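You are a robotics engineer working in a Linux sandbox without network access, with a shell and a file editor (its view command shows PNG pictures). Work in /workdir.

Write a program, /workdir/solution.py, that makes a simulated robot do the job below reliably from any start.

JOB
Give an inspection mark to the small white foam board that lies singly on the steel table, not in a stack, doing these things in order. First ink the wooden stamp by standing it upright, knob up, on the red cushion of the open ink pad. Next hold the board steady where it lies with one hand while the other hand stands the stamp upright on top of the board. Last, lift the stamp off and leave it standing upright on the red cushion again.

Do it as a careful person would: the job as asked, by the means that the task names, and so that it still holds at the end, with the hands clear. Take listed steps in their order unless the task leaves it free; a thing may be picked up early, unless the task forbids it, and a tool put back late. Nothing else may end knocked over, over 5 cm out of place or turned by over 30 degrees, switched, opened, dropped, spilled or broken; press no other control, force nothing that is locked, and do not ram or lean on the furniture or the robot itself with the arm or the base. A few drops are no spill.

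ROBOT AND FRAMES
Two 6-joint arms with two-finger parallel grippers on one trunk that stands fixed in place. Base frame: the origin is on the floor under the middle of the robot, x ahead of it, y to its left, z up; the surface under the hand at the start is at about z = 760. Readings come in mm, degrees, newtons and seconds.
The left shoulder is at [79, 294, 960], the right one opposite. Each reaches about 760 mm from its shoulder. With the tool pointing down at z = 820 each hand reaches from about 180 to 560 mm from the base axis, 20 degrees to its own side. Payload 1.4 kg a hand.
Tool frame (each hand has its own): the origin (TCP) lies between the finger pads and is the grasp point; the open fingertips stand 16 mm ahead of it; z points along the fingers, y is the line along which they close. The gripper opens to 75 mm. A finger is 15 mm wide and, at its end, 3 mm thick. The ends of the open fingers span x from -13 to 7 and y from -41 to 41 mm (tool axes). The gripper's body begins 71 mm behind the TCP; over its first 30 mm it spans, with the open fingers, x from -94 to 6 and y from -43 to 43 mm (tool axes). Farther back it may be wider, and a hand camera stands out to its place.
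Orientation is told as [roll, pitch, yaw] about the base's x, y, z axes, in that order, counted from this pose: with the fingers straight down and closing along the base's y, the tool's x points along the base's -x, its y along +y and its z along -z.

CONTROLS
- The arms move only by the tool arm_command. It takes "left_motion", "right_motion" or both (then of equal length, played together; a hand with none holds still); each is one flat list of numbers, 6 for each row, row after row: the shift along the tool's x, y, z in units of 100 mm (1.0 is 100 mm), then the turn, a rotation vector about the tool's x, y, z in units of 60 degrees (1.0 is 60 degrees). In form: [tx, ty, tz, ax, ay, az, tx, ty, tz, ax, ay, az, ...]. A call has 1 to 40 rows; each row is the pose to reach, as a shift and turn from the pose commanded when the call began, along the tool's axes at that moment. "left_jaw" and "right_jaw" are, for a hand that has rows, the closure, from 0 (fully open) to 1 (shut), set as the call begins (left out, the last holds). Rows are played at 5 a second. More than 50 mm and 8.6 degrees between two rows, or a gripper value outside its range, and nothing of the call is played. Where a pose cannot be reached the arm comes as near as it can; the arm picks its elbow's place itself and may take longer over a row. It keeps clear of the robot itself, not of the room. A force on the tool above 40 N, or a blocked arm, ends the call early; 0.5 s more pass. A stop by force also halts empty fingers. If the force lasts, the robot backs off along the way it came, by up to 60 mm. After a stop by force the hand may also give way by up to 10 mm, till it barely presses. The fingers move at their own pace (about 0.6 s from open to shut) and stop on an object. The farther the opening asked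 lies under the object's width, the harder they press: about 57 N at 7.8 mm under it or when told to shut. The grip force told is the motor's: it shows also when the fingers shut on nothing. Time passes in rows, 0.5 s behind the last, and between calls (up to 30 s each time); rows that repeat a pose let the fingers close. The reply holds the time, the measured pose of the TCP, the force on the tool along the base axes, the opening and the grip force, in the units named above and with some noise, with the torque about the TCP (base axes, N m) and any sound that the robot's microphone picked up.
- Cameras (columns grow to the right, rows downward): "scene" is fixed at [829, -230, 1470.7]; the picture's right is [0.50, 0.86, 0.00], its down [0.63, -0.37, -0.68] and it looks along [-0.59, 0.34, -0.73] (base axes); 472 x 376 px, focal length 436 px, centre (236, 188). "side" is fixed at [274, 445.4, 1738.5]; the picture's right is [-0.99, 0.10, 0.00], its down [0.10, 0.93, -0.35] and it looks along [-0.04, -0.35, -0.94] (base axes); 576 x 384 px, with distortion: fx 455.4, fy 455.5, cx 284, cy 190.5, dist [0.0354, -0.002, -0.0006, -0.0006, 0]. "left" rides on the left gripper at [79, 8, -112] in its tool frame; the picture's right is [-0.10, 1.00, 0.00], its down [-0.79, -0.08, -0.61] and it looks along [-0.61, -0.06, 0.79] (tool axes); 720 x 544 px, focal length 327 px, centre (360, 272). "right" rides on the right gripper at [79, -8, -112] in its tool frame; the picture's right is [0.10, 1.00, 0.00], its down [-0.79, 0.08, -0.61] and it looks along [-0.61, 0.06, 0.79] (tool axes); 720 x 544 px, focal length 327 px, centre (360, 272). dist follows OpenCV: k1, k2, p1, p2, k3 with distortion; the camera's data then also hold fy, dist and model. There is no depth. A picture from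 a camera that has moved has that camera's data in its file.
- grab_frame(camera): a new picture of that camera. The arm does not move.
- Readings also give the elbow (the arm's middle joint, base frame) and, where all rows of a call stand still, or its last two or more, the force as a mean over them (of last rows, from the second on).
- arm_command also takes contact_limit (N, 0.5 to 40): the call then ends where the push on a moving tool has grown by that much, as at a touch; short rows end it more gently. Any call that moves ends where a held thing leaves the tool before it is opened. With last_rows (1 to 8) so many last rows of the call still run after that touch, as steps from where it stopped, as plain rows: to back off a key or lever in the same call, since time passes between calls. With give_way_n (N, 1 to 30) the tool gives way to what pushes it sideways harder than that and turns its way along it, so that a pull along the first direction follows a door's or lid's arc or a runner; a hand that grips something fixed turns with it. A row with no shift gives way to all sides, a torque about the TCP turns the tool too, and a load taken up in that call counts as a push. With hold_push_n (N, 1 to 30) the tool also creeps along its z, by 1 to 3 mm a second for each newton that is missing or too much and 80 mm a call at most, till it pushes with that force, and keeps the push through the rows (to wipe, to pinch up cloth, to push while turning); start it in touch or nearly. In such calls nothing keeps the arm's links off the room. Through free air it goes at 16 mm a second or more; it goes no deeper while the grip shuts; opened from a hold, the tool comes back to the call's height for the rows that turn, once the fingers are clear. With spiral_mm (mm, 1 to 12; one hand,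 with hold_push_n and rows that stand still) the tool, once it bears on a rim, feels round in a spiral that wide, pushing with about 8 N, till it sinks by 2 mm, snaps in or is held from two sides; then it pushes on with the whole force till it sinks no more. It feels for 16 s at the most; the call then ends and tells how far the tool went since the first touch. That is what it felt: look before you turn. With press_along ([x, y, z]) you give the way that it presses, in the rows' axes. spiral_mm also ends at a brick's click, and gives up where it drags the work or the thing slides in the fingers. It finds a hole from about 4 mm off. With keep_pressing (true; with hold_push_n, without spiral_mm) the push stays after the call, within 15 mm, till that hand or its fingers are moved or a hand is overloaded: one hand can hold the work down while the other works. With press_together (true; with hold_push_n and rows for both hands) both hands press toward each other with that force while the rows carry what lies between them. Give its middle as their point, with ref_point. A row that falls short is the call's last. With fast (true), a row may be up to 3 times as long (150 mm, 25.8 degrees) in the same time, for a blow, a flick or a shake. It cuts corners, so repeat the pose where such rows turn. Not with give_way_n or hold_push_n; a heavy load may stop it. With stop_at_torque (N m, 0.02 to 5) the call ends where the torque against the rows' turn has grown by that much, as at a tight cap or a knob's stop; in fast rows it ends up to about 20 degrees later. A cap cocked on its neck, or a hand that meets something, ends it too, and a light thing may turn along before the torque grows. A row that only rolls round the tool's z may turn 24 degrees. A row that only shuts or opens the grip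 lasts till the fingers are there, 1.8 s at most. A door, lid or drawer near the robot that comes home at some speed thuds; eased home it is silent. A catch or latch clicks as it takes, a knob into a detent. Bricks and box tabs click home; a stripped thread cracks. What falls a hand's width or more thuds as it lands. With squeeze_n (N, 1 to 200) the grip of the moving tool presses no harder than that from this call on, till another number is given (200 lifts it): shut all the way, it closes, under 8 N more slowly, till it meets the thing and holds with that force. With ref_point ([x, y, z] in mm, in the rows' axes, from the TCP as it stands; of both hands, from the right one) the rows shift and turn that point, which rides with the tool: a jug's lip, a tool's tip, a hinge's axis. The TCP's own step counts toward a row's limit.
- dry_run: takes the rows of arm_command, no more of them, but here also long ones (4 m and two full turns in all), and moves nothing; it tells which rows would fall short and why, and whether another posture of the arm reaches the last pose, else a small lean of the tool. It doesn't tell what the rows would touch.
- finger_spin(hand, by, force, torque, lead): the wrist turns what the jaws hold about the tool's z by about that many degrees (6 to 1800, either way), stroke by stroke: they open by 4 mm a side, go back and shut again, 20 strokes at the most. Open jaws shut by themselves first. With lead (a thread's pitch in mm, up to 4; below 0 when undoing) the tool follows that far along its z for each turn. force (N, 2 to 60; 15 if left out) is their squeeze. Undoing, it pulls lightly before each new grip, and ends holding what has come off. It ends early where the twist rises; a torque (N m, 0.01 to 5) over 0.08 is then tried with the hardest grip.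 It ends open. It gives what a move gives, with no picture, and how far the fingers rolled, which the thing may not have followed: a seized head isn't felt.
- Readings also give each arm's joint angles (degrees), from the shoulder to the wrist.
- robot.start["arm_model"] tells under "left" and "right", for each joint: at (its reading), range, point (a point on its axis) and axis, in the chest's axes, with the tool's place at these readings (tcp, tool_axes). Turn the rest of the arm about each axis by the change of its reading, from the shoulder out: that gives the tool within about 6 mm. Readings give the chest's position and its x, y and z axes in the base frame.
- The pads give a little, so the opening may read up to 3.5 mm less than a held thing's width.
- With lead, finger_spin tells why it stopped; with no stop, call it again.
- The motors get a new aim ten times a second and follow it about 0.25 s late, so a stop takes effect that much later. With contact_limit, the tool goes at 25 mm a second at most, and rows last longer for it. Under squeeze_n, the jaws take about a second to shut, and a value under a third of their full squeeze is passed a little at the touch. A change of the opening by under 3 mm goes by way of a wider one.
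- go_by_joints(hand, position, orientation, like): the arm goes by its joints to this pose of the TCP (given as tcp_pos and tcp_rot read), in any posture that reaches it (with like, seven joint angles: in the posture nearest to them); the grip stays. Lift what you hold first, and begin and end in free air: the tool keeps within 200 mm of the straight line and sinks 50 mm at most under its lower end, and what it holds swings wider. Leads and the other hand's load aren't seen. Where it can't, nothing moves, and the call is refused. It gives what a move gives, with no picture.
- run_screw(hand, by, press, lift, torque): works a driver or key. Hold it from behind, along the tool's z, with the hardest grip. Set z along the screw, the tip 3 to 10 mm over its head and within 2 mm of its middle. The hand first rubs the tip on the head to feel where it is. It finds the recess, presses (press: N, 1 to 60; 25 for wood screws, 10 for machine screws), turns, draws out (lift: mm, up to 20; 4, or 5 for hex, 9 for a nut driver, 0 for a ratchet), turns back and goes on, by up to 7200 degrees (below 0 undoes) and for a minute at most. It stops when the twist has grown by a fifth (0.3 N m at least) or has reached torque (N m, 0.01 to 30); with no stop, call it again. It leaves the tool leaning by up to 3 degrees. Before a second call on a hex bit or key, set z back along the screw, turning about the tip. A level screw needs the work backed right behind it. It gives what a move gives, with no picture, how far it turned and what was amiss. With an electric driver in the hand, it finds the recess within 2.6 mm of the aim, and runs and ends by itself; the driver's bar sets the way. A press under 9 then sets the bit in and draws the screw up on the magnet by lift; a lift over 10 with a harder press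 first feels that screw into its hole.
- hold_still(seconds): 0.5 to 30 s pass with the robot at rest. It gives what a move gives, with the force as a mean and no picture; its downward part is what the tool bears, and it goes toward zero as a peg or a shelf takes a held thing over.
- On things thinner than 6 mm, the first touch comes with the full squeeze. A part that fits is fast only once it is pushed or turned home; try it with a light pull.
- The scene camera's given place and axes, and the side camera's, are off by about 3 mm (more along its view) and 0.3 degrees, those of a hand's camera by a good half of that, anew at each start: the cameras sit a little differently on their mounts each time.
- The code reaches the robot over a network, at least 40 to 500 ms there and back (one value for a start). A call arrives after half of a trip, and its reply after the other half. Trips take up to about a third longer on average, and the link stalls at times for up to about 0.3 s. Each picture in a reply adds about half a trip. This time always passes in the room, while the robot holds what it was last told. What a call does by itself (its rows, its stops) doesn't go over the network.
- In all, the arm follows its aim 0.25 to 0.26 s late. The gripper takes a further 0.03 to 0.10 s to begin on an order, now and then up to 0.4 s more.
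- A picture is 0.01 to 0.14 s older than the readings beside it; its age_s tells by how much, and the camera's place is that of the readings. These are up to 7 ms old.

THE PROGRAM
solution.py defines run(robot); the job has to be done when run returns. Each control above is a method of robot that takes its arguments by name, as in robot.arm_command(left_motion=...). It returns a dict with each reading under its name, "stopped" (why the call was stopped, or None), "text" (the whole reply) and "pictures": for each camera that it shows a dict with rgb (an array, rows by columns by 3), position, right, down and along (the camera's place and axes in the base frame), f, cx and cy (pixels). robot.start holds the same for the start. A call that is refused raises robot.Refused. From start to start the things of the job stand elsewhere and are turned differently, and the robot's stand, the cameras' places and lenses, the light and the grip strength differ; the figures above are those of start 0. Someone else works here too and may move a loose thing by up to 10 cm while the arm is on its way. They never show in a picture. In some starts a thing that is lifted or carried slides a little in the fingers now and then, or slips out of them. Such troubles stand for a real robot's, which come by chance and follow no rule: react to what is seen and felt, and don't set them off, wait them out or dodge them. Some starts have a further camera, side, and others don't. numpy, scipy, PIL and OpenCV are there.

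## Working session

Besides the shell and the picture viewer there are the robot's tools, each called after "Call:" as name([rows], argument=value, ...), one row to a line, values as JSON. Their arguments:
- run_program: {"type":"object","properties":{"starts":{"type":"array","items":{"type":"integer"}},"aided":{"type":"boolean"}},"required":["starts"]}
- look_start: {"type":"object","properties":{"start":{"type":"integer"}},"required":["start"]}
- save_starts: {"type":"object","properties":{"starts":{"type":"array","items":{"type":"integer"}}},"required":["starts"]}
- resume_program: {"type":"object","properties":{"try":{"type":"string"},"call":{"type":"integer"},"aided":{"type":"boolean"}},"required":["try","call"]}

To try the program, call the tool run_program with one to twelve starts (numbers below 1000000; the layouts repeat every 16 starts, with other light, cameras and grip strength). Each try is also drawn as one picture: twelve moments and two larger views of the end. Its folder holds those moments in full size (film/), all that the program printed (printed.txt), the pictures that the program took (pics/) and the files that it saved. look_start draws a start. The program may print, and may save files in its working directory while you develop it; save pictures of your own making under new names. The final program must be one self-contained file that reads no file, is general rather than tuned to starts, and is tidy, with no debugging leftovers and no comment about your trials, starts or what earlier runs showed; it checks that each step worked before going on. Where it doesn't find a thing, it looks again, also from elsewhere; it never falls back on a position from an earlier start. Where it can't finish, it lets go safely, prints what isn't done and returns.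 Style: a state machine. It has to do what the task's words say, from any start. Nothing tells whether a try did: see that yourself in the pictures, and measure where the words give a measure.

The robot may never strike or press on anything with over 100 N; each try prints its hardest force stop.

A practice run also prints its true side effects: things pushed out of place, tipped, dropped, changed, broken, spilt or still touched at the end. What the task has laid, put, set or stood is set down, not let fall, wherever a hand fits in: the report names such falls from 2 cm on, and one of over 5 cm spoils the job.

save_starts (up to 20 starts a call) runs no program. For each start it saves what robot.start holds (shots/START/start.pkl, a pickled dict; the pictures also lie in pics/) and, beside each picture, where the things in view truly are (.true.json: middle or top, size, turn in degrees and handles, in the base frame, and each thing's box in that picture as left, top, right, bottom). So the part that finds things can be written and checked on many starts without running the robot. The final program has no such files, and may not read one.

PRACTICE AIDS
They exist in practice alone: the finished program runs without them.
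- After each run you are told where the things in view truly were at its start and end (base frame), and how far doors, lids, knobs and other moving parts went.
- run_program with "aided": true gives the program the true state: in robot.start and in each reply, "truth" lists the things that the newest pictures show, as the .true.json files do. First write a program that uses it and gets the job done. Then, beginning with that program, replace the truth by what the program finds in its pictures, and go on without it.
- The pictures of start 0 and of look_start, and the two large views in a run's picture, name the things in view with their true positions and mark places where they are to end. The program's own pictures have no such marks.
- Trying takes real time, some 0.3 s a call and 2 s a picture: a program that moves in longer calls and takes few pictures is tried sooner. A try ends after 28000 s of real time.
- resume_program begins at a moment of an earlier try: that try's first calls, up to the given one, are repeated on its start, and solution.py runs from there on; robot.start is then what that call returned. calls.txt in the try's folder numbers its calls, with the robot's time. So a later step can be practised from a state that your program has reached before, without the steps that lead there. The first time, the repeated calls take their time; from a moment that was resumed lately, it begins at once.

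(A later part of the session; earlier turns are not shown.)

View /workdir/view/v0.png

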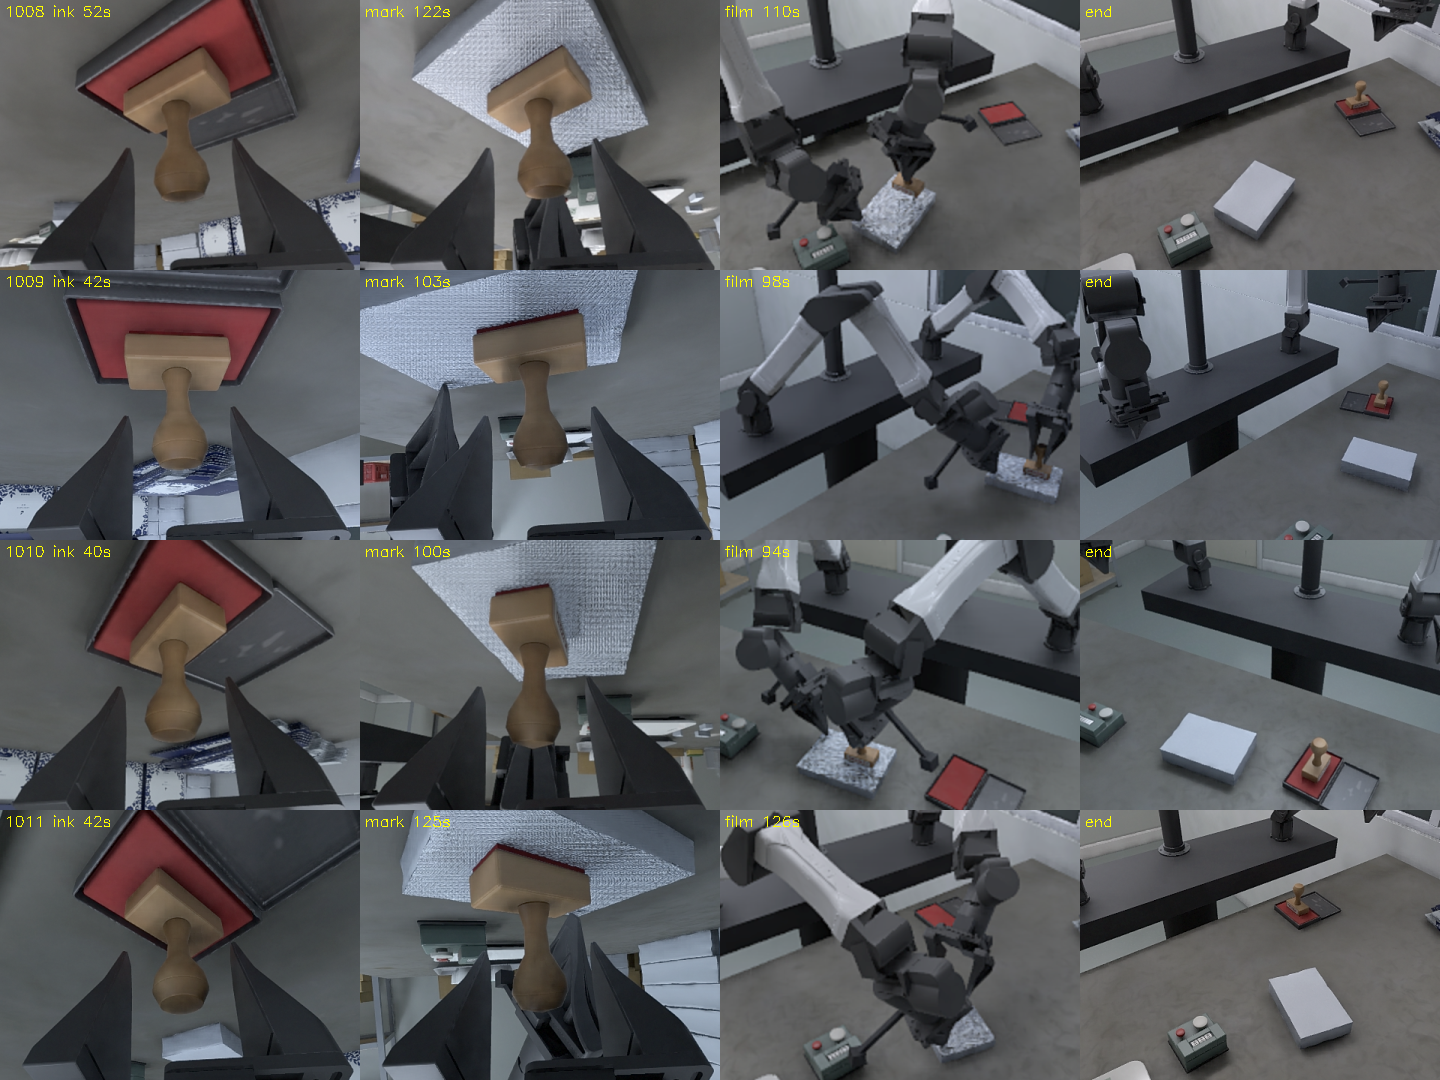

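View /workdir/view/v1.png

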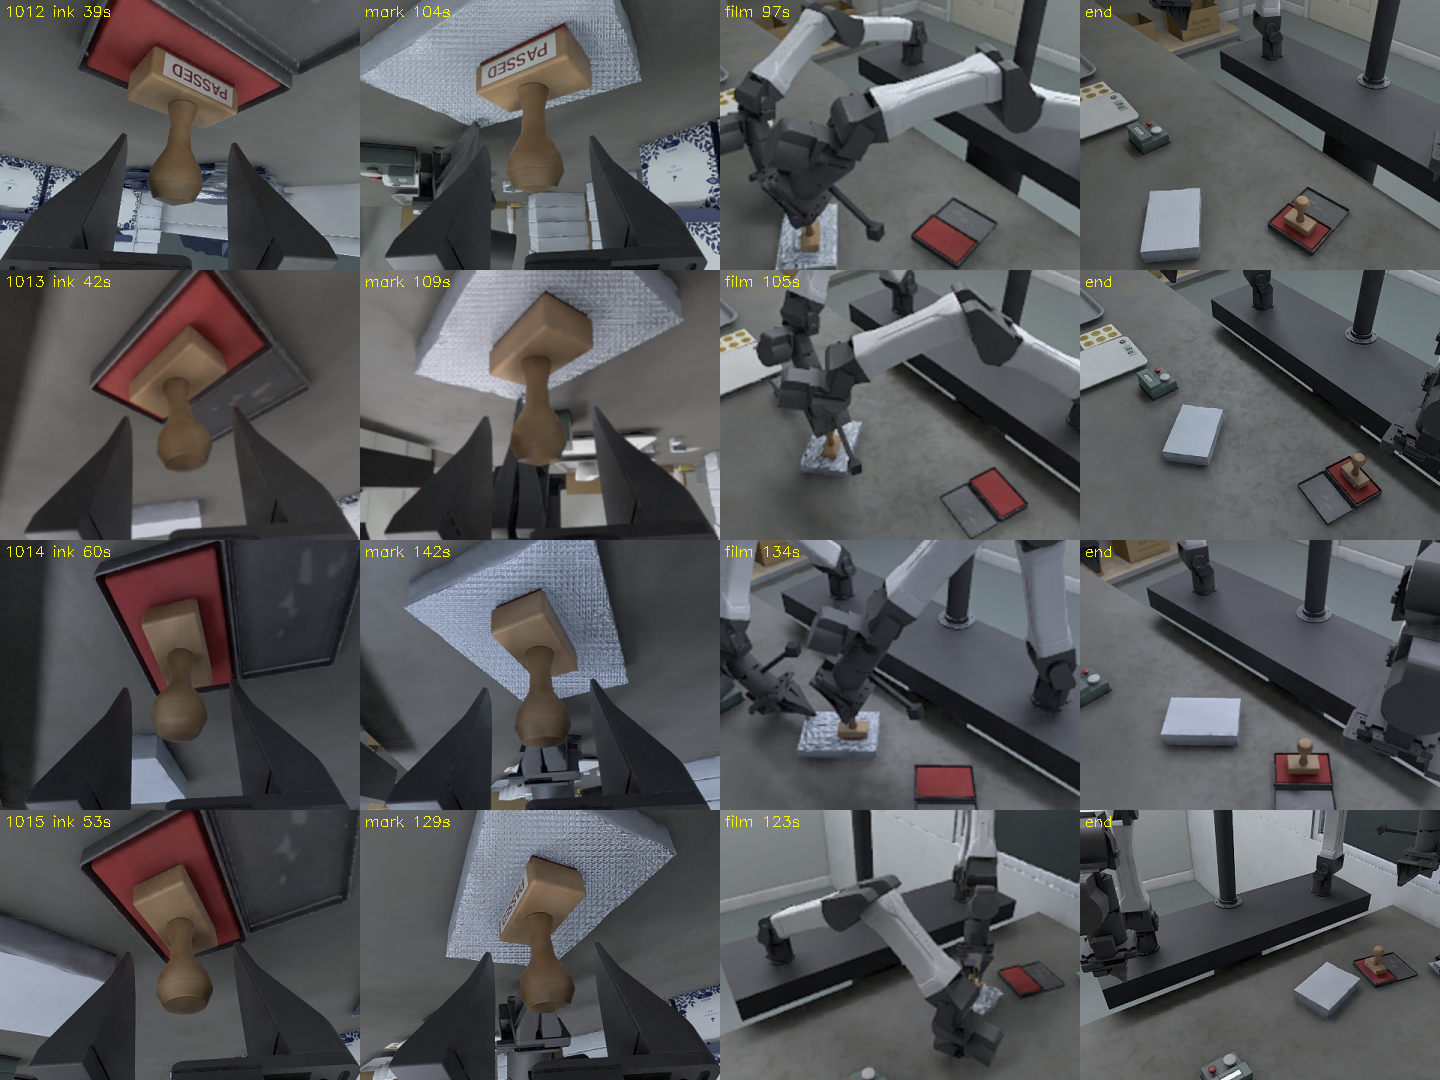

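```bash
cd /workdir && cat verify.py; for d in runs/033_*; do echo == $d; cat $d/printed.txt; done
```

```text
# one row a try: hand picture at the inking release, at the release on the board, film frame nearest the mark, final side picture
from rv import *
import sys
rows=[]
for run in sorted(sum((glob.glob(f'runs/{p}*') for p in sys.argv[1:]),[])):
    C=[(int(l.split()[0]),float(l.split()[1]),l.split()[3]) for l in open(run+'/calls.txt') if l[0].isdigit()]
    M=picmap(run);hs=[n for n,t,k in C if k=='hold_still'];T={n:t for n,t,k in C}
    mark=hs[-1]-1
    g=sorted(M);ink=[n for n in g if n<hs[0] and n-3 in M and n-1 not in M and n-2 not in M and n-6 in M or n<hs[0] and n-3 in M and n-7 in M and n-1 not in M and n-2 not in M]
    cam=lambda n:M[n].split('_')[-1]
    holder=[n for n in g if n<hs[0]][-1]
    rel=[n for n in g if n<holder and n>15 and n-3 in M and n-1 not in M and n-2 not in M and cam(n)==cam(n-3)]
    gaps=[(T[b]-T[a],a) for a,b in zip(g,g[1:]) if 18<a<holder];ink=max(gaps[:3])[1] if len(rel)!=1 else rel[0]
    film=min(glob.glob(run+'/film/*.png'),key=lambda f:abs(float(f.split('_')[-1][:-5])-(T[mark]+T[hs[-2]])/2))
    ims=[cv2.imread(M[ink])[40:400,120:600],cv2.imread(M[mark])[40:400,120:600],cv2.imread(film)[20:380,80:560],cv2.imread(M[g[-2]])[22:376,:472]]
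    ims=[cv2.resize((255*(i/255.)**0.75).astype(np.uint8),(360,270),interpolation=cv2.INTER_AREA) for i in ims]
    for i,l in zip(ims,(f'{run.split("start")[1]} ink {T[ink]:.0f}s',f'mark {T[mark]:.0f}s','film '+film.split('_')[-1][:-4],'end')): cv2.putText(i,l,(4,16),0,0.5,(0,255,255),1)
    rows.append(np.hstack(ims))
for k in range(0,len(rows),4): cv2.imwrite(f'view/v{k//4}.png',np.vstack(rows[k:k+4]))
print(len(rows))
== runs/033_start1008
The board is marked, and the stamp stands on its cushion.
== runs/033_start1009
The board is marked, and the stamp stands on its cushion.
== runs/033_start1010
The board is marked, and the stamp stands on its cushion.
== runs/033_start1011
The board is marked, and the stamp stands on its cushion.
== runs/033_start1012
The board is marked, and the stamp stands on its cushion.
== runs/033_start1013
The board is marked, and the stamp stands on its cushion.
== runs/033_start1014
The board is marked, and the stamp stands on its cushion.
== runs/033_start1015
The board is marked, and the stamp stands on its cushion.
```

```bash
cd /workdir && cat rv.py | head -40; ls runs/033_start1008 runs/033_start1008/pics runs/033_start1008/film; sed -n 1,200p runs/033_start1008/calls.txt | cut -c1-200 | tail -70
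```

```text
from dev import *
import json,os
def picmap(run):
    calls=[int(l.split()[0]) for l in open(f'{run}/calls.txt') if 'grab_frame' in l]
    files=[f for f in sorted(glob.glob(f'{run}/pics/*.png'),key=lambda f:int(os.path.basename(f).split('_')[0])) if not os.path.basename(f).startswith('000_')]
    return dict(zip(calls,files))
def getpic(f):
    j=json.load(open(f[:-4]+'.json'));j=j.get('camera',j) if isinstance(j.get('camera'),dict) else j
    j=dict(j);j['rgb']=cv2.imread(f)[...,::-1].copy();return j
def getview(run,p):
    pic=getpic(picmap(run)[p['tag'][0]]);v=View(pic,*p['args'])
    if 'shaded' in p: v.shaded=np.unpackbits(p['shaded'])[:v.hidden.size].reshape(v.hidden.shape)>0
    if 'hidden' in p: v.hidden=np.unpackbits(p['hidden'])[:v.hidden.size].reshape(v.hidden.shape)>0
    return pic,v
def finds(run): return pickle.load(open(f'{run}/finds.pkl','rb'))
def show(run,calls,out='view/m.png',cols=3,w=640):
    P=finds(run);ims=[]
    for c in calls:
        ps=[p for p in P if p['tag'][0]==c];pic,v=getview(run,ps[-1])
        v.hidden=v.shaded
        ims.append(overlay(pic['rgb'],v,[(p['name'],Sighting(*p['result'])) for p in ps if p['result'][0] is not None]))
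    montage(ims,out,cols,w,calls)
if __name__=='__main__':
    import sys
    run=glob.glob(f'runs/{sys.argv[1]}*')[0];cs=[int(x) for x in sys.argv[2:]];show(run,cs,cols=min(3,len(cs)))
runs/033_start1008:
calls.txt
film
film.png
pics
printed.txt
solution.py

runs/033_start1008/film:
00_0s.png
01_9s.png
02_30s.png
03_43s.png
04_61s.png
05_79s.png
06_93s.png
07_110s.png
08_126s.png
09_145s.png
10_163s.png
11_164s.png

runs/033_start1008/pics:
000_left.json
000_left.png
000_right.json
000_right.png
000_scene.json
000_scene.png
000_side.json
000_side.png
006_scene.json
006_scene.png
007_side.json
007_side.png
012_left.json
012_left.png
014_left.json
014_left.png
019_left.json
019_left.png
023_left.json
023_left.png
026_left.json
026_left.png
030_left.json
030_left.png
036_right.json
036_right.png
040_right.json
040_right.png
049_left.json
049_left.png
051_left.json
051_left.png
056_left.json
056_left.png
059_left.json
059_left.png
065_left.json
065_left.png
068_left.json
068_left.png
073_left.json
073_left.png
076_left.json
076_left.png
079_left.json
079_left.png
083_left.json
083_left.png
091_scene.json
091_scene.png
092_side.json
092_side.png
4 8.7 s arm_command
5 9.0 s grab_frame
6 9.4 s grab_frame
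7 12.5 s arm_command
8 21.4 s arm_command
9 22.6 s arm_command
10 22.9 s grab_frame
11 25.8 s arm_command
12 26.0 s grab_frame
13 29.5 s arm_command
14 32.7 s arm_command
15 34.5 s arm_command
16 34.8 s grab_frame
17 42.5 s arm_command
18 42.8 s grab_frame
19 44.8 s arm_command
20 47.4 s arm_command
21 47.7 s grab_frame
22 49.6 s arm_command
23 51.9 s arm_command
24 52.2 s grab_frame
25 60.4 s arm_command
26 65.2 s arm_command
27 72.0 s arm_command
28 72.2 s grab_frame
29 77.0 s arm_command
30 79.1 s arm_command
31 79.3 s grab_frame
32 80.9 s arm_command
33 82.9 s arm_command
34 84.2 s hold_still
35 86.6 s arm_command
36 88.0 s hold_still
37 92.7 s arm_command
38 93.0 s grab_frame
39 95.8 s arm_command
40 96.1 s grab_frame
41 97.8 s arm_command
42 100.9 s arm_command
43 102.7 s arm_command
44 103.0 s grab_frame
45 110.0 s arm_command
46 110.2 s grab_frame
47 111.9 s hold_still
48 113.3 s arm_command
49 114.6 s arm_command
50 116.9 s arm_command
51 117.2 s grab_frame
52 119.0 s arm_command
53 121.4 s arm_command
54 121.6 s grab_frame
55 123.2 s hold_still
56 126.3 s arm_command
57 128.1 s arm_command
58 128.4 s grab_frame
59 135.9 s arm_command
60 136.1 s grab_frame
61 137.9 s arm_command
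62 140.3 s arm_command
63 140.6 s grab_frame
64 142.4 s arm_command
65 144.7 s arm_command
66 145.0 s grab_frame
67 147.4 s arm_command
68 152.2 s arm_command
69 154.0 s arm_command
70 156.2 s arm_command
71 163.2 s arm_command
72 163.5 s grab_frame
73 163.8 s grab_frame
```

```bash
cd /workdir && grep -n "def \|^class " solution.py | sed -n 1,220p
```

```text
22:class Setback(Exception):
31:def shift(x=0.0, y=0.0, z=0.0):
39:def turn(axis, degrees):
50:def nudged(pose, change):
58:def difference(start, end):
64:def gap(start, end):
70:def place(pose, points):
75:def heading(pose, axis=0):
79:def lean(pose):
84:def wrap(degrees, period=360.0):
88:def corners(*axes):
109:def aim(azimuth, tilt):
114:def joints_for(hand, tool):
135:def links_at(hand, joints):
145:def tool_at(hand, joints):
149:def strain(joints):
156:def hand_balls(opening):
175:def arm_balls(hand, joints, opening):
182:def room_between(these, those):
191:def room_to_beam(centres, radii):
196:def beam_shadow(camera):
214:def block(half, low, high):
218:def turned_part(*profile):
239:def flat_shape(half, face, body):
266:def rest_like(pose):
272:def footing(pose):
277:def rests_flat(pose):
281:def laid_flat(pose, height):
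287:def settled(pose):
292:def like(pose, other):
297:def moved(before, now):
304:def within(pose, half, points):
310:def surface_under(points, things):
338:def camera_pose(picture):
346:class View:
353:    def __init__(self, picture, grey=None, mount=None, opening=0.0):
381:    def _gripper(opening):
388:    def _table_colour(self, image):
394:    def project(self, points, error):
407:    def point_at(self, pixel, height, error):
414:    def sample(self, image, pixels):
418:    def shows(self, pixels):
421:    def silhouette(self, parts, pose, error):
428:    def shade(self, centres, radii, error):
438:    def hide_beam(self, error):
449:    def covered(self, name):
454:def grown(mask, pixels):
459:def bright_part(mask, brightness):
467:def outline(view, parts, pose, error):
496:def find_edges(view, name, pixels, normals, reach):
514:def by_label(name, points):
520:def label_side(view, pose, error):
527:def fit(view, name, start, expected, spread, error_spread, reaches=(14, 10, 7, 5, 3, 2, 2)):
537:        def pixels(change):
558:def fit_quality(view, name, pose, error):
582:def evidence_for(view, name):
589:def match(view, name, evidence, poses, error):
596:def unmoved(view, name, pose, error):
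606:def anywhere(view, name, error, things, rests):
640:def better(*sightings):
644:def best_fit(view, name, guesses, error, spread, things):
662:def searches(view, name, error, known, things):
673:def find(view, name, error, things):
695:def find_fixed(views, names, things):
715:def find_held(view, expected, error):
731:def error_by_pressed_board(view, top, error):
738:def foam_around(view, foot, error):
756:def clutter_in(view, things):
767:def footprints(name, pose):
777:class Terrain:
780:    def __init__(self, things, clutter, without=()):
787:    def height(self, points, radius):
797:    def room(self, centres, radii):
814:def line(start, end, count=12):
820:def standoff(tool, share=1.0):
825:class Rig:
828:    def __init__(self, robot):
835:    def call(self, control, **arguments):
841:    def act(self, control, **arguments):
844:    def picture(self, camera):
847:    def view(self, camera):
855:class Hand:
858:    def __init__(self, rig, name):
871:    def reading(self, what):
875:    def opening(self):
879:    def pose_read(self):
885:    def pose(self):
889:    def joints(self):
893:    def joints_commanded(self):
897:    def parked(self):
901:    def stamp(self):
905:    def joints_to(self, poses):
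908:    def balls(self, joints=None, opening=None):
914:    def misgivings(self, joints):
918:    def view(self):
925:    def play(self, joints, **options):
943:    def stopped(self, reason):
947:    def get_in_step(self):
956:    def follow(self, path, pace, push=None):
985:    def require_room(self, path, terrain):
995:    def travel(self, pose, terrain):
1005:    def park(self, terrain):
1009:    def go_in(self, pose):
1016:    def back_off(self):
1027:    def glide(self, pose, pace=GENTLE):
1031:    def settle(self, pose):
1041:    def press(self, pose, force):
1048:    def touch_down(self, pose):
1056:    def bearing(self):
1061:    def relax(self):
1065:    def set_opening(self, opening):
1071:    def holds_something(self):
1074:    def carries_stamp(self):
1087:def knob_grips():
1096:def block_grips():
1103:def board_marks():
1109:def board_holds():
1124:def burden(hand, tools, terrain, opening=OPENING, touching=0):
1137:def blindness(hand, tools, work):
1143:def access(hand, tools, terrain, **options):
1153:def usable_grips(hand, stamp, terrain):
1159:def carry_path(start, goal, terrain):
1171:def can_carry(hand, grip, start, goal, terrain):
1175:def cheapest(costs, count):
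1181:def best_transfer(hands, stamp, goals, goal_costs, terrain):
1195:def free_spots(terrain, rest):
1204:def way_cost(start, goals):
1208:def best_relay(hands, stamp, rest, targets, terrain):
1223:def plan_transfer(hands, things, terrain):
1240:def hand_part(hand, tools, opening):
1246:def swept(hand, grip, stamp, mark, terrain):
1254:def best_hold(holders, costs, obstacles, limit):
1268:def plan_marking(hands, things, terrain, terrain_with_stamp):
1299:class State(enum.Enum):
1318:def stands_on(stamp, surface, half):
1325:class Job:
1328:    def __init__(self, robot):
1336:    def run(self):
1358:    def survey(self):
1367:    def fetch(self):
1376:    def stop_over(self):
1380:    def ink(self):
1385:    def hold(self):
1400:    def mark(self):
1421:    def put_back(self):
1426:    def recover(self):
1442:    def give_up(self):
1455:    def terrain(self, *without):
1458:    def locate(self, names, free_hands):
1470:    def look_out(self, hand, lookout, name):
1479:    def look(self, hand, name, view=None):
1491:    def look_at_grip(self, hand):
1504:    def require_hold(self, holder):
1511:    def clear_away(self, hand):
1518:    def press_on_board(self, holder, pose):
1533:    def pick(self, hand, grip):
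1546:    def grasp(self, hand, grip):
1556:    def carry(self, hand, goal):
1564:    def stand(self, hand, goal):
1585:    def let_go(self, hand):
1590:    def stand_on_table(self, hand, goal):
1594:    def stand_on_cushion(self, hand, like_pose):
1602:    def put_down_on_cushion(self, hand):
1608:    def put_down_nearby(self, hand):
1618:    def lower_and_let_go(self, hand):
1626:def run(robot):
```

```bash
cd /workdir && sed -n 1295,1630p solution.py; sed -n 1036,1066p solution.py
```

```text
# ---------------------------------------------------------------- the job

class State(enum.Enum):
    SURVEY = "clear the hands and look over the table"
    FETCH = "take the stamp"
    STOP_OVER = "stand the stamp where it is easier to take"
    INK = "ink the stamp on the cushion"
    HOLD = "hold the board"
    MARK = "stand the stamp on the held board"
    RETURN = "leave the stamp on the cushion"
    RECOVER = "free the hands"
    DONE = "done"


MAX_STEPS, MAX_SETBACKS, MAX_REPEATS = 90, 12, 4
HOLD_FORCE = 5.0
LOOKOUTS = ((310, 300, 10), (330, 120, 10), (430, 120, 30), (330, -20, 20))     # x, y, tilt

Holding = namedtuple("Holding", "pose idle_force")


def stands_on(stamp, surface, half):
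    """Whether the stamp is upright, with its whole foot on that level rectangle."""
    foot = place(stamp, block(STAMP_HALF, 0, 0))
    return (lean(stamp) < 7 and abs(stamp[2, 3] - surface[2, 3]) < 7
            and within(surface, half, foot).min() > -1)


class Job:
    """The state machine. Each state's method returns the next state or raises Setback."""

    def __init__(self, robot):
        self.rig = Rig(robot)
        self.hands = self.rig.hands
        self.things = {}                    # poses; the stamp's is left out while it is held
        self.clutter = np.zeros(CELLS.shape[:2], bool)
        self.transfer = self.marking = self.holding = None
        self.inked = self.marked = False

    def run(self):
        steps = {State.SURVEY: self.survey, State.FETCH: self.fetch,
                 State.STOP_OVER: self.stop_over, State.INK: self.ink, State.HOLD: self.hold,
                 State.MARK: self.mark, State.RETURN: self.put_back, State.RECOVER: self.recover}
        state, setbacks = State.SURVEY, Counter()
        for _ in range(MAX_STEPS):
            try:
                state = steps[state]()
            except TROUBLES as trouble:
                report = f"Could not {state.value}: {trouble}."
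                print(report)
                setbacks[report] += 1
                if setbacks[report] > MAX_REPEATS or sum(setbacks.values()) > MAX_SETBACKS:
                    break
                state = State.RECOVER
            if state is State.DONE:
                print("The board is marked, and the stamp stands on its cushion.")
                return
        self.give_up()

    # ------------------------------------------------------------ states

    def survey(self):
        for hand in sorted(self.hands, key=lambda hand: hand.opening < 5):
            self.clear_away(hand)
        views = self.locate(("board", "pad", "stamp"), self.hands)
        self.clutter = np.any([clutter_in(view, self.things) for view in views], axis=0)
        if not self.inked or not stands_on(self.things["stamp"], self.things["pad"], TRAY_HALF):
            return State.FETCH
        return State.DONE if self.marked else State.HOLD

    def fetch(self):
        self.transfer, to_cushion = plan_transfer(self.hands, self.things, self.terrain("stamp"))
        self.transfer.hand.other.park(self.terrain())
        if not self.pick(self.transfer.hand, self.transfer.grip):
            return State.FETCH
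        if not to_cushion:
            return State.STOP_OVER
        return State.RETURN if self.marked else State.INK

    def stop_over(self):
        self.stand_on_table(self.transfer.hand, self.transfer.goal)
        return State.FETCH

    def ink(self):
        self.stand_on_cushion(self.transfer.hand, self.transfer.goal)
        self.inked = True
        return State.HOLD

    def hold(self):
        self.marking = plan_marking(self.hands, self.things, self.terrain("stamp"), self.terrain())
        holder = self.marking.stamper.other
        holder.other.park(self.terrain())
        holder.set_opening(FULL_OPENING)
        holder.travel(standoff(self.things["board"] @ self.marking.hold), self.terrain())
        if not self.look(holder, "board"):
            return State.HOLD
        holder.set_opening(0)
        holder.go_in(shift(z=22) @ self.things["board"] @ self.marking.hold)
        if not self.look(holder, "board"):
            return State.HOLD
        self.press_on_board(holder, self.things["board"] @ self.marking.hold)
        return State.MARK

    def mark(self):
        stamper, holder = self.marking.stamper, self.marking.stamper.other
        if not self.pick(stamper, self.marking.grip):
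            raise Setback("the stamp has been moved")
        error_at_pad = stamper.error.copy()
        pressed_top = PRESSED @ self.things["board"]
        goal = pressed_top @ self.marking.mark
        view = self.carry(stamper, goal)
        stamper.error = error_by_pressed_board(view, pressed_top, stamper.error)
        if not foam_around(view, goal, stamper.error):
            raise Setback("the board is not under the stamp")
        self.require_hold(holder)
        self.stand(stamper, goal)
        if not stands_on(self.things["stamp"], pressed_top, BOARD_HALF):
            raise Setback("the stamp does not stand on the board")
        self.require_hold(holder)
        self.marked = True
        self.grasp(stamper, self.marking.grip)
        stamper.error = error_at_pad
        return State.RETURN

    def put_back(self):
        hand = next(hand for hand in self.hands if hand.grip is not None)
        self.stand_on_cushion(hand, self.transfer.goal)
        return State.SURVEY

    def recover(self):
        remedies = (lambda hand: self.clear_away(hand.other), Hand.get_in_step,
                    self.put_down_on_cushion, self.put_down_nearby)
        for hand in self.hands:
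            if not hand.parked:
                hand.failures.append(hand.joints)
        for hand in self.hands:
            for remedy in remedies:
                with contextlib.suppress(*TROUBLES):
                    if hand.carries_stamp():
                        remedy(hand)
            if hand.carries_stamp():
                self.lower_and_let_go(hand)
            hand.grip = None
        return State.SURVEY

    def give_up(self):
        for hand in sorted(self.hands, key=lambda hand: hand.grip is None):
            with contextlib.suppress(*TROUBLES):
                if hand.carries_stamp():
                    self.lower_and_let_go(hand)
                self.clear_away(hand)
        done = {State.INK: self.inked, State.MARK: self.marked, State.RETURN: False}
        print("Not done: " + "; ".join(state.value for state in done if not done[state]) + ".")
        if lean(self.things.get("stamp", UPRIGHT)) > LEVEL:
            print("The stamp was not upright when last seen.")

    # ------------------------------------------------------------ looking

    def terrain(self, *without):
        return Terrain(self.things, self.clutter, without)

    def locate(self, names, free_hands):
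        """Find the things with the fixed cameras, or else with the free hands' cameras."""
        views = [self.rig.view(camera) for camera in self.rig.fixed_cameras]
        for name, best in find_fixed(views, names, self.things).items():
            for lookout, hand in itertools.product(LOOKOUTS, free_hands):
                if best.quality < LIKELY:
                    best = better(best, self.look_out(hand, lookout, name))
            if best.quality < FAINT:
                raise Setback(f"the {name} is nowhere to be seen")
            self.things[name] = settled(best.pose)
        return views

    def look_out(self, hand, lookout, name):
        x, y, tilt = lookout
        y *= np.sign(ARM_FOOT[hand.name][1])
        azimuth = np.degrees(np.arctan2(y - ARM_FOOT[hand.name][1], x))
        hand.travel(shift(x, y, 990) @ aim(azimuth, tilt), self.terrain())
        sighting = find(hand.view(), name, hand.error, self.things)
        hand.park(self.terrain())
        return sighting

    def look(self, hand, name, view=None):
        """Place a thing and the hand exactly, by its camera; False if the thing has moved."""
        sighting = find(view or hand.view(), name, hand.error, self.things)
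        before = self.things[name]
        if sighting.quality < (LIKELY if moved(before, sighting.pose) else FAINT):
            if hand.grip is None:
                raise Setback(f"the {name} is not where it was")
            self.locate([name], [])
            return False
        self.things[name], hand.error = settled(sighting.pose), sighting.error
        return not moved(before, sighting.pose)

    def look_at_grip(self, hand):
        """Measure how the stamp sits in the fingers; return the view, with the stamp shaded."""
        if not hand.holds_something():
            raise Setback("the stamp is not in the fingers")
        view = hand.view()
        sighting = find_held(view, hand.stamp, hand.error)
        if sighting.quality < FAINT:
            raise Setback("the stamp does not show in the fingers")
        hand.grip = np.linalg.inv(sighting.pose) @ hand.pose
        whole = view.silhouette(STAMP_PARTS + [STAMP_RUBBER], sighting.pose, hand.error)
        view.shaded |= grown(whole, 3)
        return view

    def require_hold(self, holder):
        force = holder.bearing() - self.holding.idle_force
        if force < HOLD_FORCE / 3 or gap(self.holding.pose, holder.pose)[0] > 8:
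            raise Setback("the board is not held")

    # ------------------------------------------------------------ handling

    def clear_away(self, hand):
        if hand.close_in and hand.opening > 5:
            hand.set_opening(OPENING)
        hand.back_off()
        hand.error = np.zeros(6)
        hand.park(self.terrain())

    def press_on_board(self, holder, pose):
        """Press the fingertips on the board, whose top gives way."""
        holder.settle(shift(z=16) @ pose)
        holder.press(shift(z=5) @ pose, 0)
        idle_force = holder.bearing()
        for push in (HOLD_FORCE, HOLD_FORCE + 2, HOLD_FORCE + 4):
            holder.press(PRESSED @ pose, push)
            sunk = pose[2, 3] - holder.pose[2, 3]
            if sunk > 2 * FOAM_GIVE:
                break
            if holder.bearing() - idle_force > 0.75 * HOLD_FORCE:
                self.holding = Holding(holder.pose, idle_force)
                return
        raise Setback("the fingertips do not bear on the board")

    def pick(self, hand, grip):
        """Take the stamp by its knob and lift it; False if it turns out to be elsewhere."""
        hand.back_off()
        hand.set_opening(OPENING)
        hand.travel(standoff(self.things["stamp"] @ grip), self.terrain("stamp"))
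        if not self.look(hand, "stamp"):
            return False
        hand.go_in(self.things["stamp"] @ grip)
        if not self.look(hand, "stamp"):
            return False
        self.grasp(hand, grip)
        return True

    def grasp(self, hand, grip):
        """With the open fingers round the knob, shut them and lift."""
        hand.settle(self.things["stamp"] @ grip)
        hand.set_opening(0)
        if not hand.holds_something():
            raise Setback("the fingers missed the knob")
        hand.grip = np.linalg.inv(self.things.pop("stamp")) @ hand.pose
        hand.glide(shift(z=CLEARANCE) @ hand.pose, SLOW)
        self.look_at_grip(hand)

    def carry(self, hand, goal):
        """Carry the stamp to above the goal; return the hand's view there."""
        terrain = self.terrain()
        path = hand.joints_to(carry_path(hand.stamp, goal, terrain) @ hand.grip)
        hand.require_room(path, terrain)
        hand.follow(path, GENTLE)
        return self.look_at_grip(hand)

    def stand(self, hand, goal):
        """From above the goal, set the stamp down, let go of it and see where it stands."""
        for _ in range(3):
            hand.settle(shift(z=12) @ goal @ hand.grip)
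            hand.touch_down(goal @ hand.grip)
            self.look_at_grip(hand)
            miss = difference(goal, hand.stamp)
            if np.hypot(*miss[:2]) < 10 and np.linalg.norm(miss[3:]) < 9:
                break
            hand.error[2] -= miss[2]
            hand.glide(shift(z=CLEARANCE) @ hand.pose, SLOW)
            self.look_at_grip(hand)
        else:
            raise Setback("the stamp does not come down square")
        self.let_go(hand)
        sighting = find_held(hand.view(), self.things["stamp"], hand.error)
        if sighting.quality < FAINT or lean(sighting.pose @ np.linalg.inv(goal)) > 8:
            raise Setback("the stamp did not stay as it was set down")
        self.things["stamp"] = laid_flat(sighting.pose, footing(goal)[2, 3])
        hand.error[2] += goal[2, 3] - sighting.pose[2, 3]

    def let_go(self, hand):
        hand.relax()
        self.things["stamp"], hand.grip = hand.stamp, None
        hand.set_opening(OPENING)

    def stand_on_table(self, hand, goal):
        self.carry(hand, goal)
        self.stand(hand, goal)

    def stand_on_cushion(self, hand, like_pose):
        self.things["pad"] = like(self.things["pad"], like_pose)
        if not any(self.look(hand, "pad", self.carry(hand, self.things["pad"])) for _ in range(3)):
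            raise Setback("the pad is not where it was")
        self.stand(hand, self.things["pad"])
        if not stands_on(self.things["stamp"], self.things["pad"], CUSHION_HALF - 2):
            raise Setback("the stamp is not wholly on the cushion")

    def put_down_on_cushion(self, hand):
        """Take an inked stamp back to the cushion, if the hand gets there."""
        goal = self.transfer.goal
        if self.inked and can_carry(hand, hand.grip, hand.stamp, goal, self.terrain()):
            self.stand_on_cushion(hand, goal)

    def put_down_nearby(self, hand):
        """Stand the held stamp on a bare spot, if the hand gets to one."""
        terrain = self.terrain()
        goals = free_spots(terrain, rest_like(hand.stamp))
        costs = burden(hand, goals @ hand.grip, terrain) + 4 * way_cost(hand.stamp, goals)
        for (index,) in cheapest(costs, 30):
            if can_carry(hand, hand.grip, hand.stamp, goals[index], terrain):
                self.stand_on_table(hand, goals[index])
                return

    def lower_and_let_go(self, hand):
        box = place(hand.stamp, STAMP_BOX)
        drop = box[:, 2].min() - surface_under(box, self.things).max()
        with contextlib.suppress(Setback):
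            hand.touch_down(shift(z=-drop) @ hand.pose)
        self.let_go(hand)


def run(robot):
    Job(robot).run()
                return
            self.glide(pose)
        if gap(self.pose, pose)[0] > 7:
            raise Setback(f"the {self.name} hand does not get to its place")

    def press(self, pose, force):
        """Go to the pose, commanded so far beyond it that the fingertips push straight down."""
        path = self.joints_to(line(self.pose, pose)[1:])
        heights = place(tool_at(self.name, path[-1] + np.eye(7, 6) / 100), FINGERTIP)[:, 0, 2]
        levers = (heights[:6] - heights[6]) / np.radians(0.01) / 1000
        self.follow(path, SLOW / 2, -np.degrees(force * levers / JOINT_STIFFNESS))

    def touch_down(self, pose):
        """Sink to the pose and on, until what is held bears on something."""
        for depth in (6, 11, 16):
            self.press(shift(z=-depth) @ pose, 0)
            if self.pose[2, 3] > pose[2, 3] - depth + 2.5:
                return
        raise Setback(f"the {self.name} hand met no surface")

    def bearing(self):
        """The upward force on the tool."""
        self.rig.act("hold_still", seconds=0.6)
        return self.reading("mean force")[2]

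    def relax(self):
        """Take the push off, without moving."""
        self.play(np.linspace(self.joints_commanded, self.joints + self.lag.mean(0), 4))

    def set_opening(self, opening):
        if abs(self.opening - opening) < 3:
```

```bash
cd /workdir && cat > holdview.py <<'EOF'
from rv import *
import sys
ims=[]
for run in sorted(glob.glob(f'runs/{sys.argv[1]}*')):
    C=[(int(l.split()[0]),float(l.split()[1]),l.split()[3]) for l in open(run+'/calls.txt') if l[0].isdigit()]
    hs=[(n,t) for n,t,k in C if k=='hold_still']
    t0,t1=hs[1][1],hs[-1][1]
    fs=[f for f in sorted(glob.glob(run+'/film/*.png')) if t0-1<=float(f.split('_')[-1][:-5])<=t1+5]
    print(run,hs,[os.path.basename(f) for f in fs], cv2.imread(fs[0]).shape)
    f=fs[-1]
    i=cv2.imread(f); i=(255*(i/255.)**0.65).astype(np.uint8)
    cv2.putText(i,run.split('start')[1]+' '+f.split('_')[-1][:-4],(4,20),0,0.7,(0,255,255),2)
    ims.append(i)
h,w=ims[0].shape[:2]
ims=[cv2.resize(i,(w,h)) for i in ims]
cv2.imwrite('view/hold0.png',np.vstack([np.hstack(ims[0:2]),np.hstack(ims[2:4])]))
cv2.imwrite('view/hold1.png',np.vstack([np.hstack(ims[4:6]),np.hstack(ims[6:8])]))
EOF
python holdview.py 033
```

```text
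runs/033_start1008 [(34, 84.2), (36, 88.0), (47, 111.9), (55, 123.2)] ['06_93s.png', '07_110s.png', '08_126s.png'] (400, 640, 3)
runs/033_start1009 [(34, 68.2), (36, 71.6), (47, 93.4), (55, 105.6)] ['05_78s.png', '06_84s.png', '07_98s.png', '08_110s.png'] (400, 640, 3)
runs/033_start1010 [(32, 66.9), (34, 70.3), (44, 89.6), (53, 101.3)] ['06_82s.png', '07_94s.png', '08_106s.png'] (400, 640, 3)
runs/033_start1011 [(38, 81.7), (40, 85.4), (51, 113.5), (60, 127.0)] ['06_91s.png', '07_112s.png', '08_126s.png'] (400, 640, 3)
runs/033_start1012 [(34, 67.2), (36, 70.8), (48, 91.9), (60, 105.6)] ['06_86s.png', '07_97s.png'] (400, 640, 3)
runs/033_start1013 [(33, 72.6), (35, 76.1), (46, 99.8), (54, 110.1)] ['06_89s.png', '07_105s.png'] (400, 640, 3)
runs/033_start1014 [(36, 99.6), (38, 103.8), (49, 128.6), (58, 143.7)] ['07_120s.png', '08_134s.png'] (400, 640, 3)
runs/033_start1015 [(34, 91.3), (36, 95.3), (47, 118.5), (54, 130.6)] ['06_96s.png', '07_108s.png', '08_123s.png'] (400, 640, 3)
```

View /workdir/view/hold0.png

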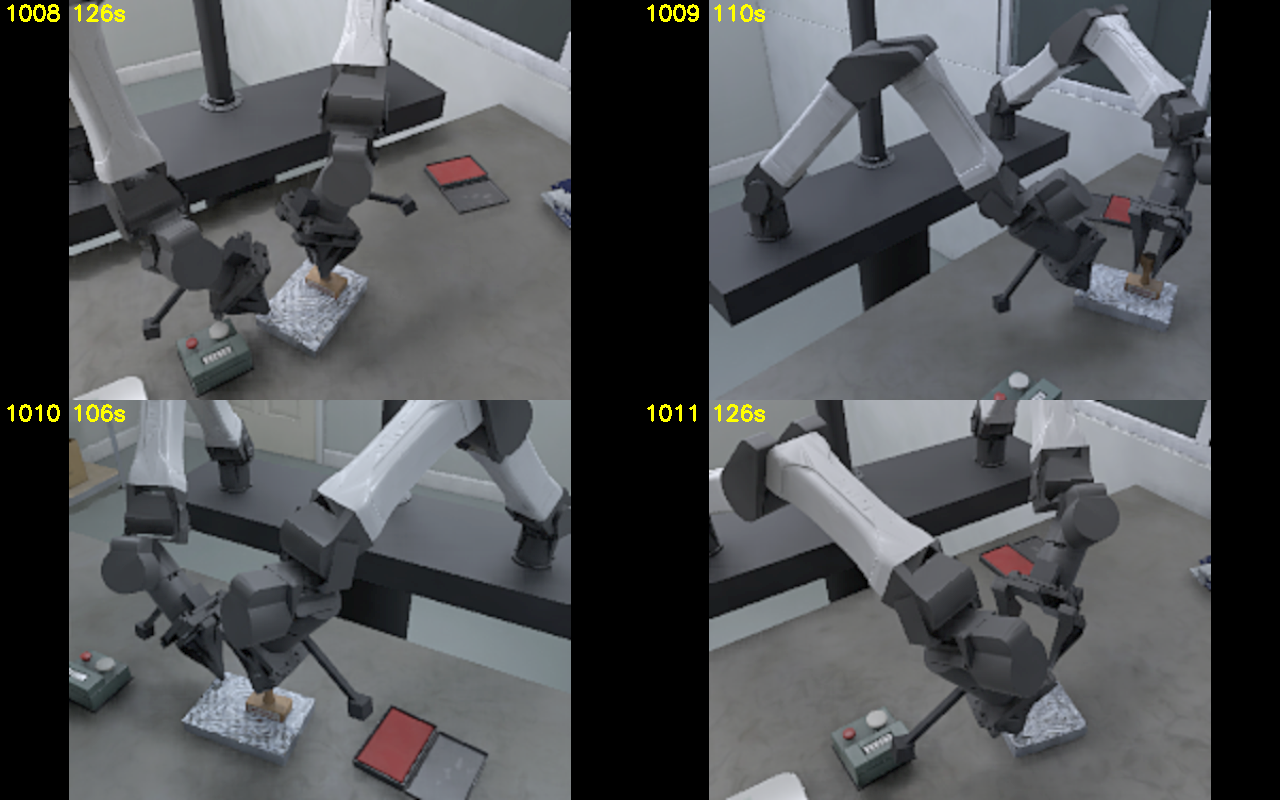

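View /workdir/view/hold1.png

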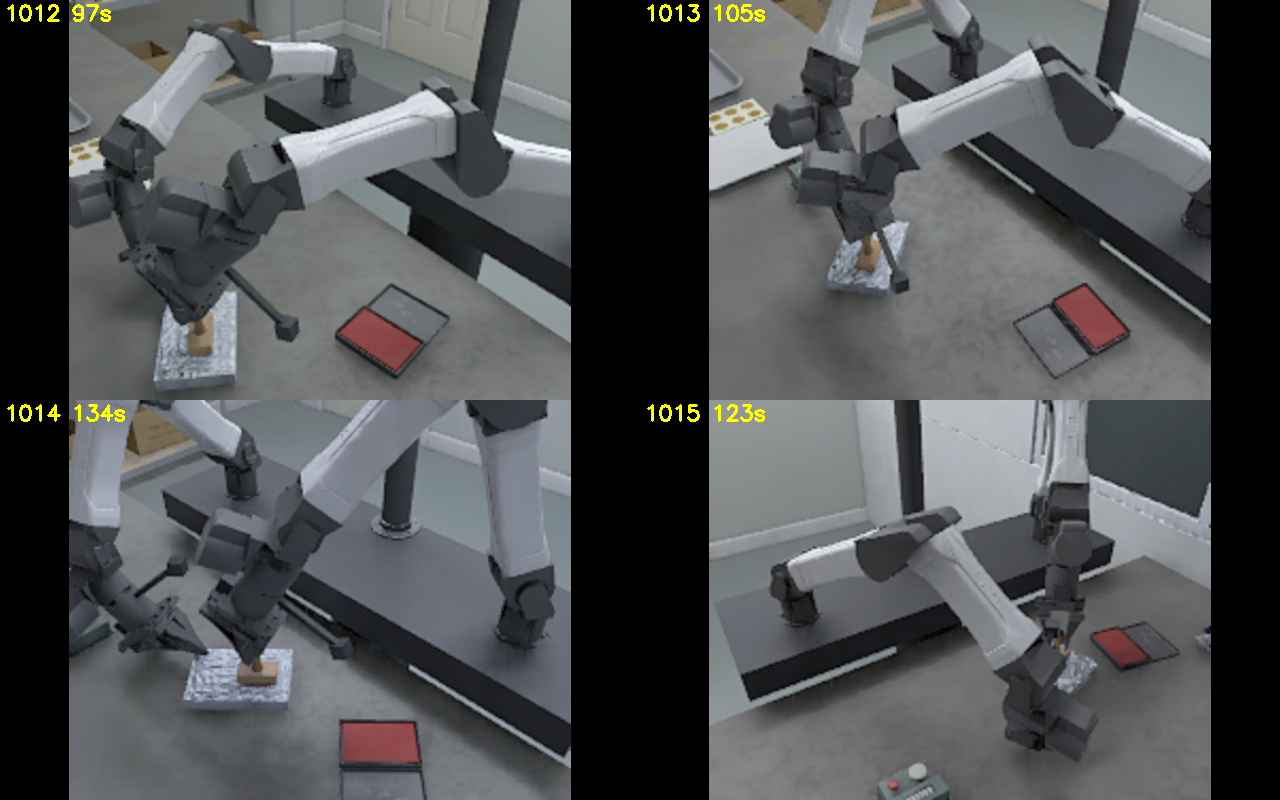

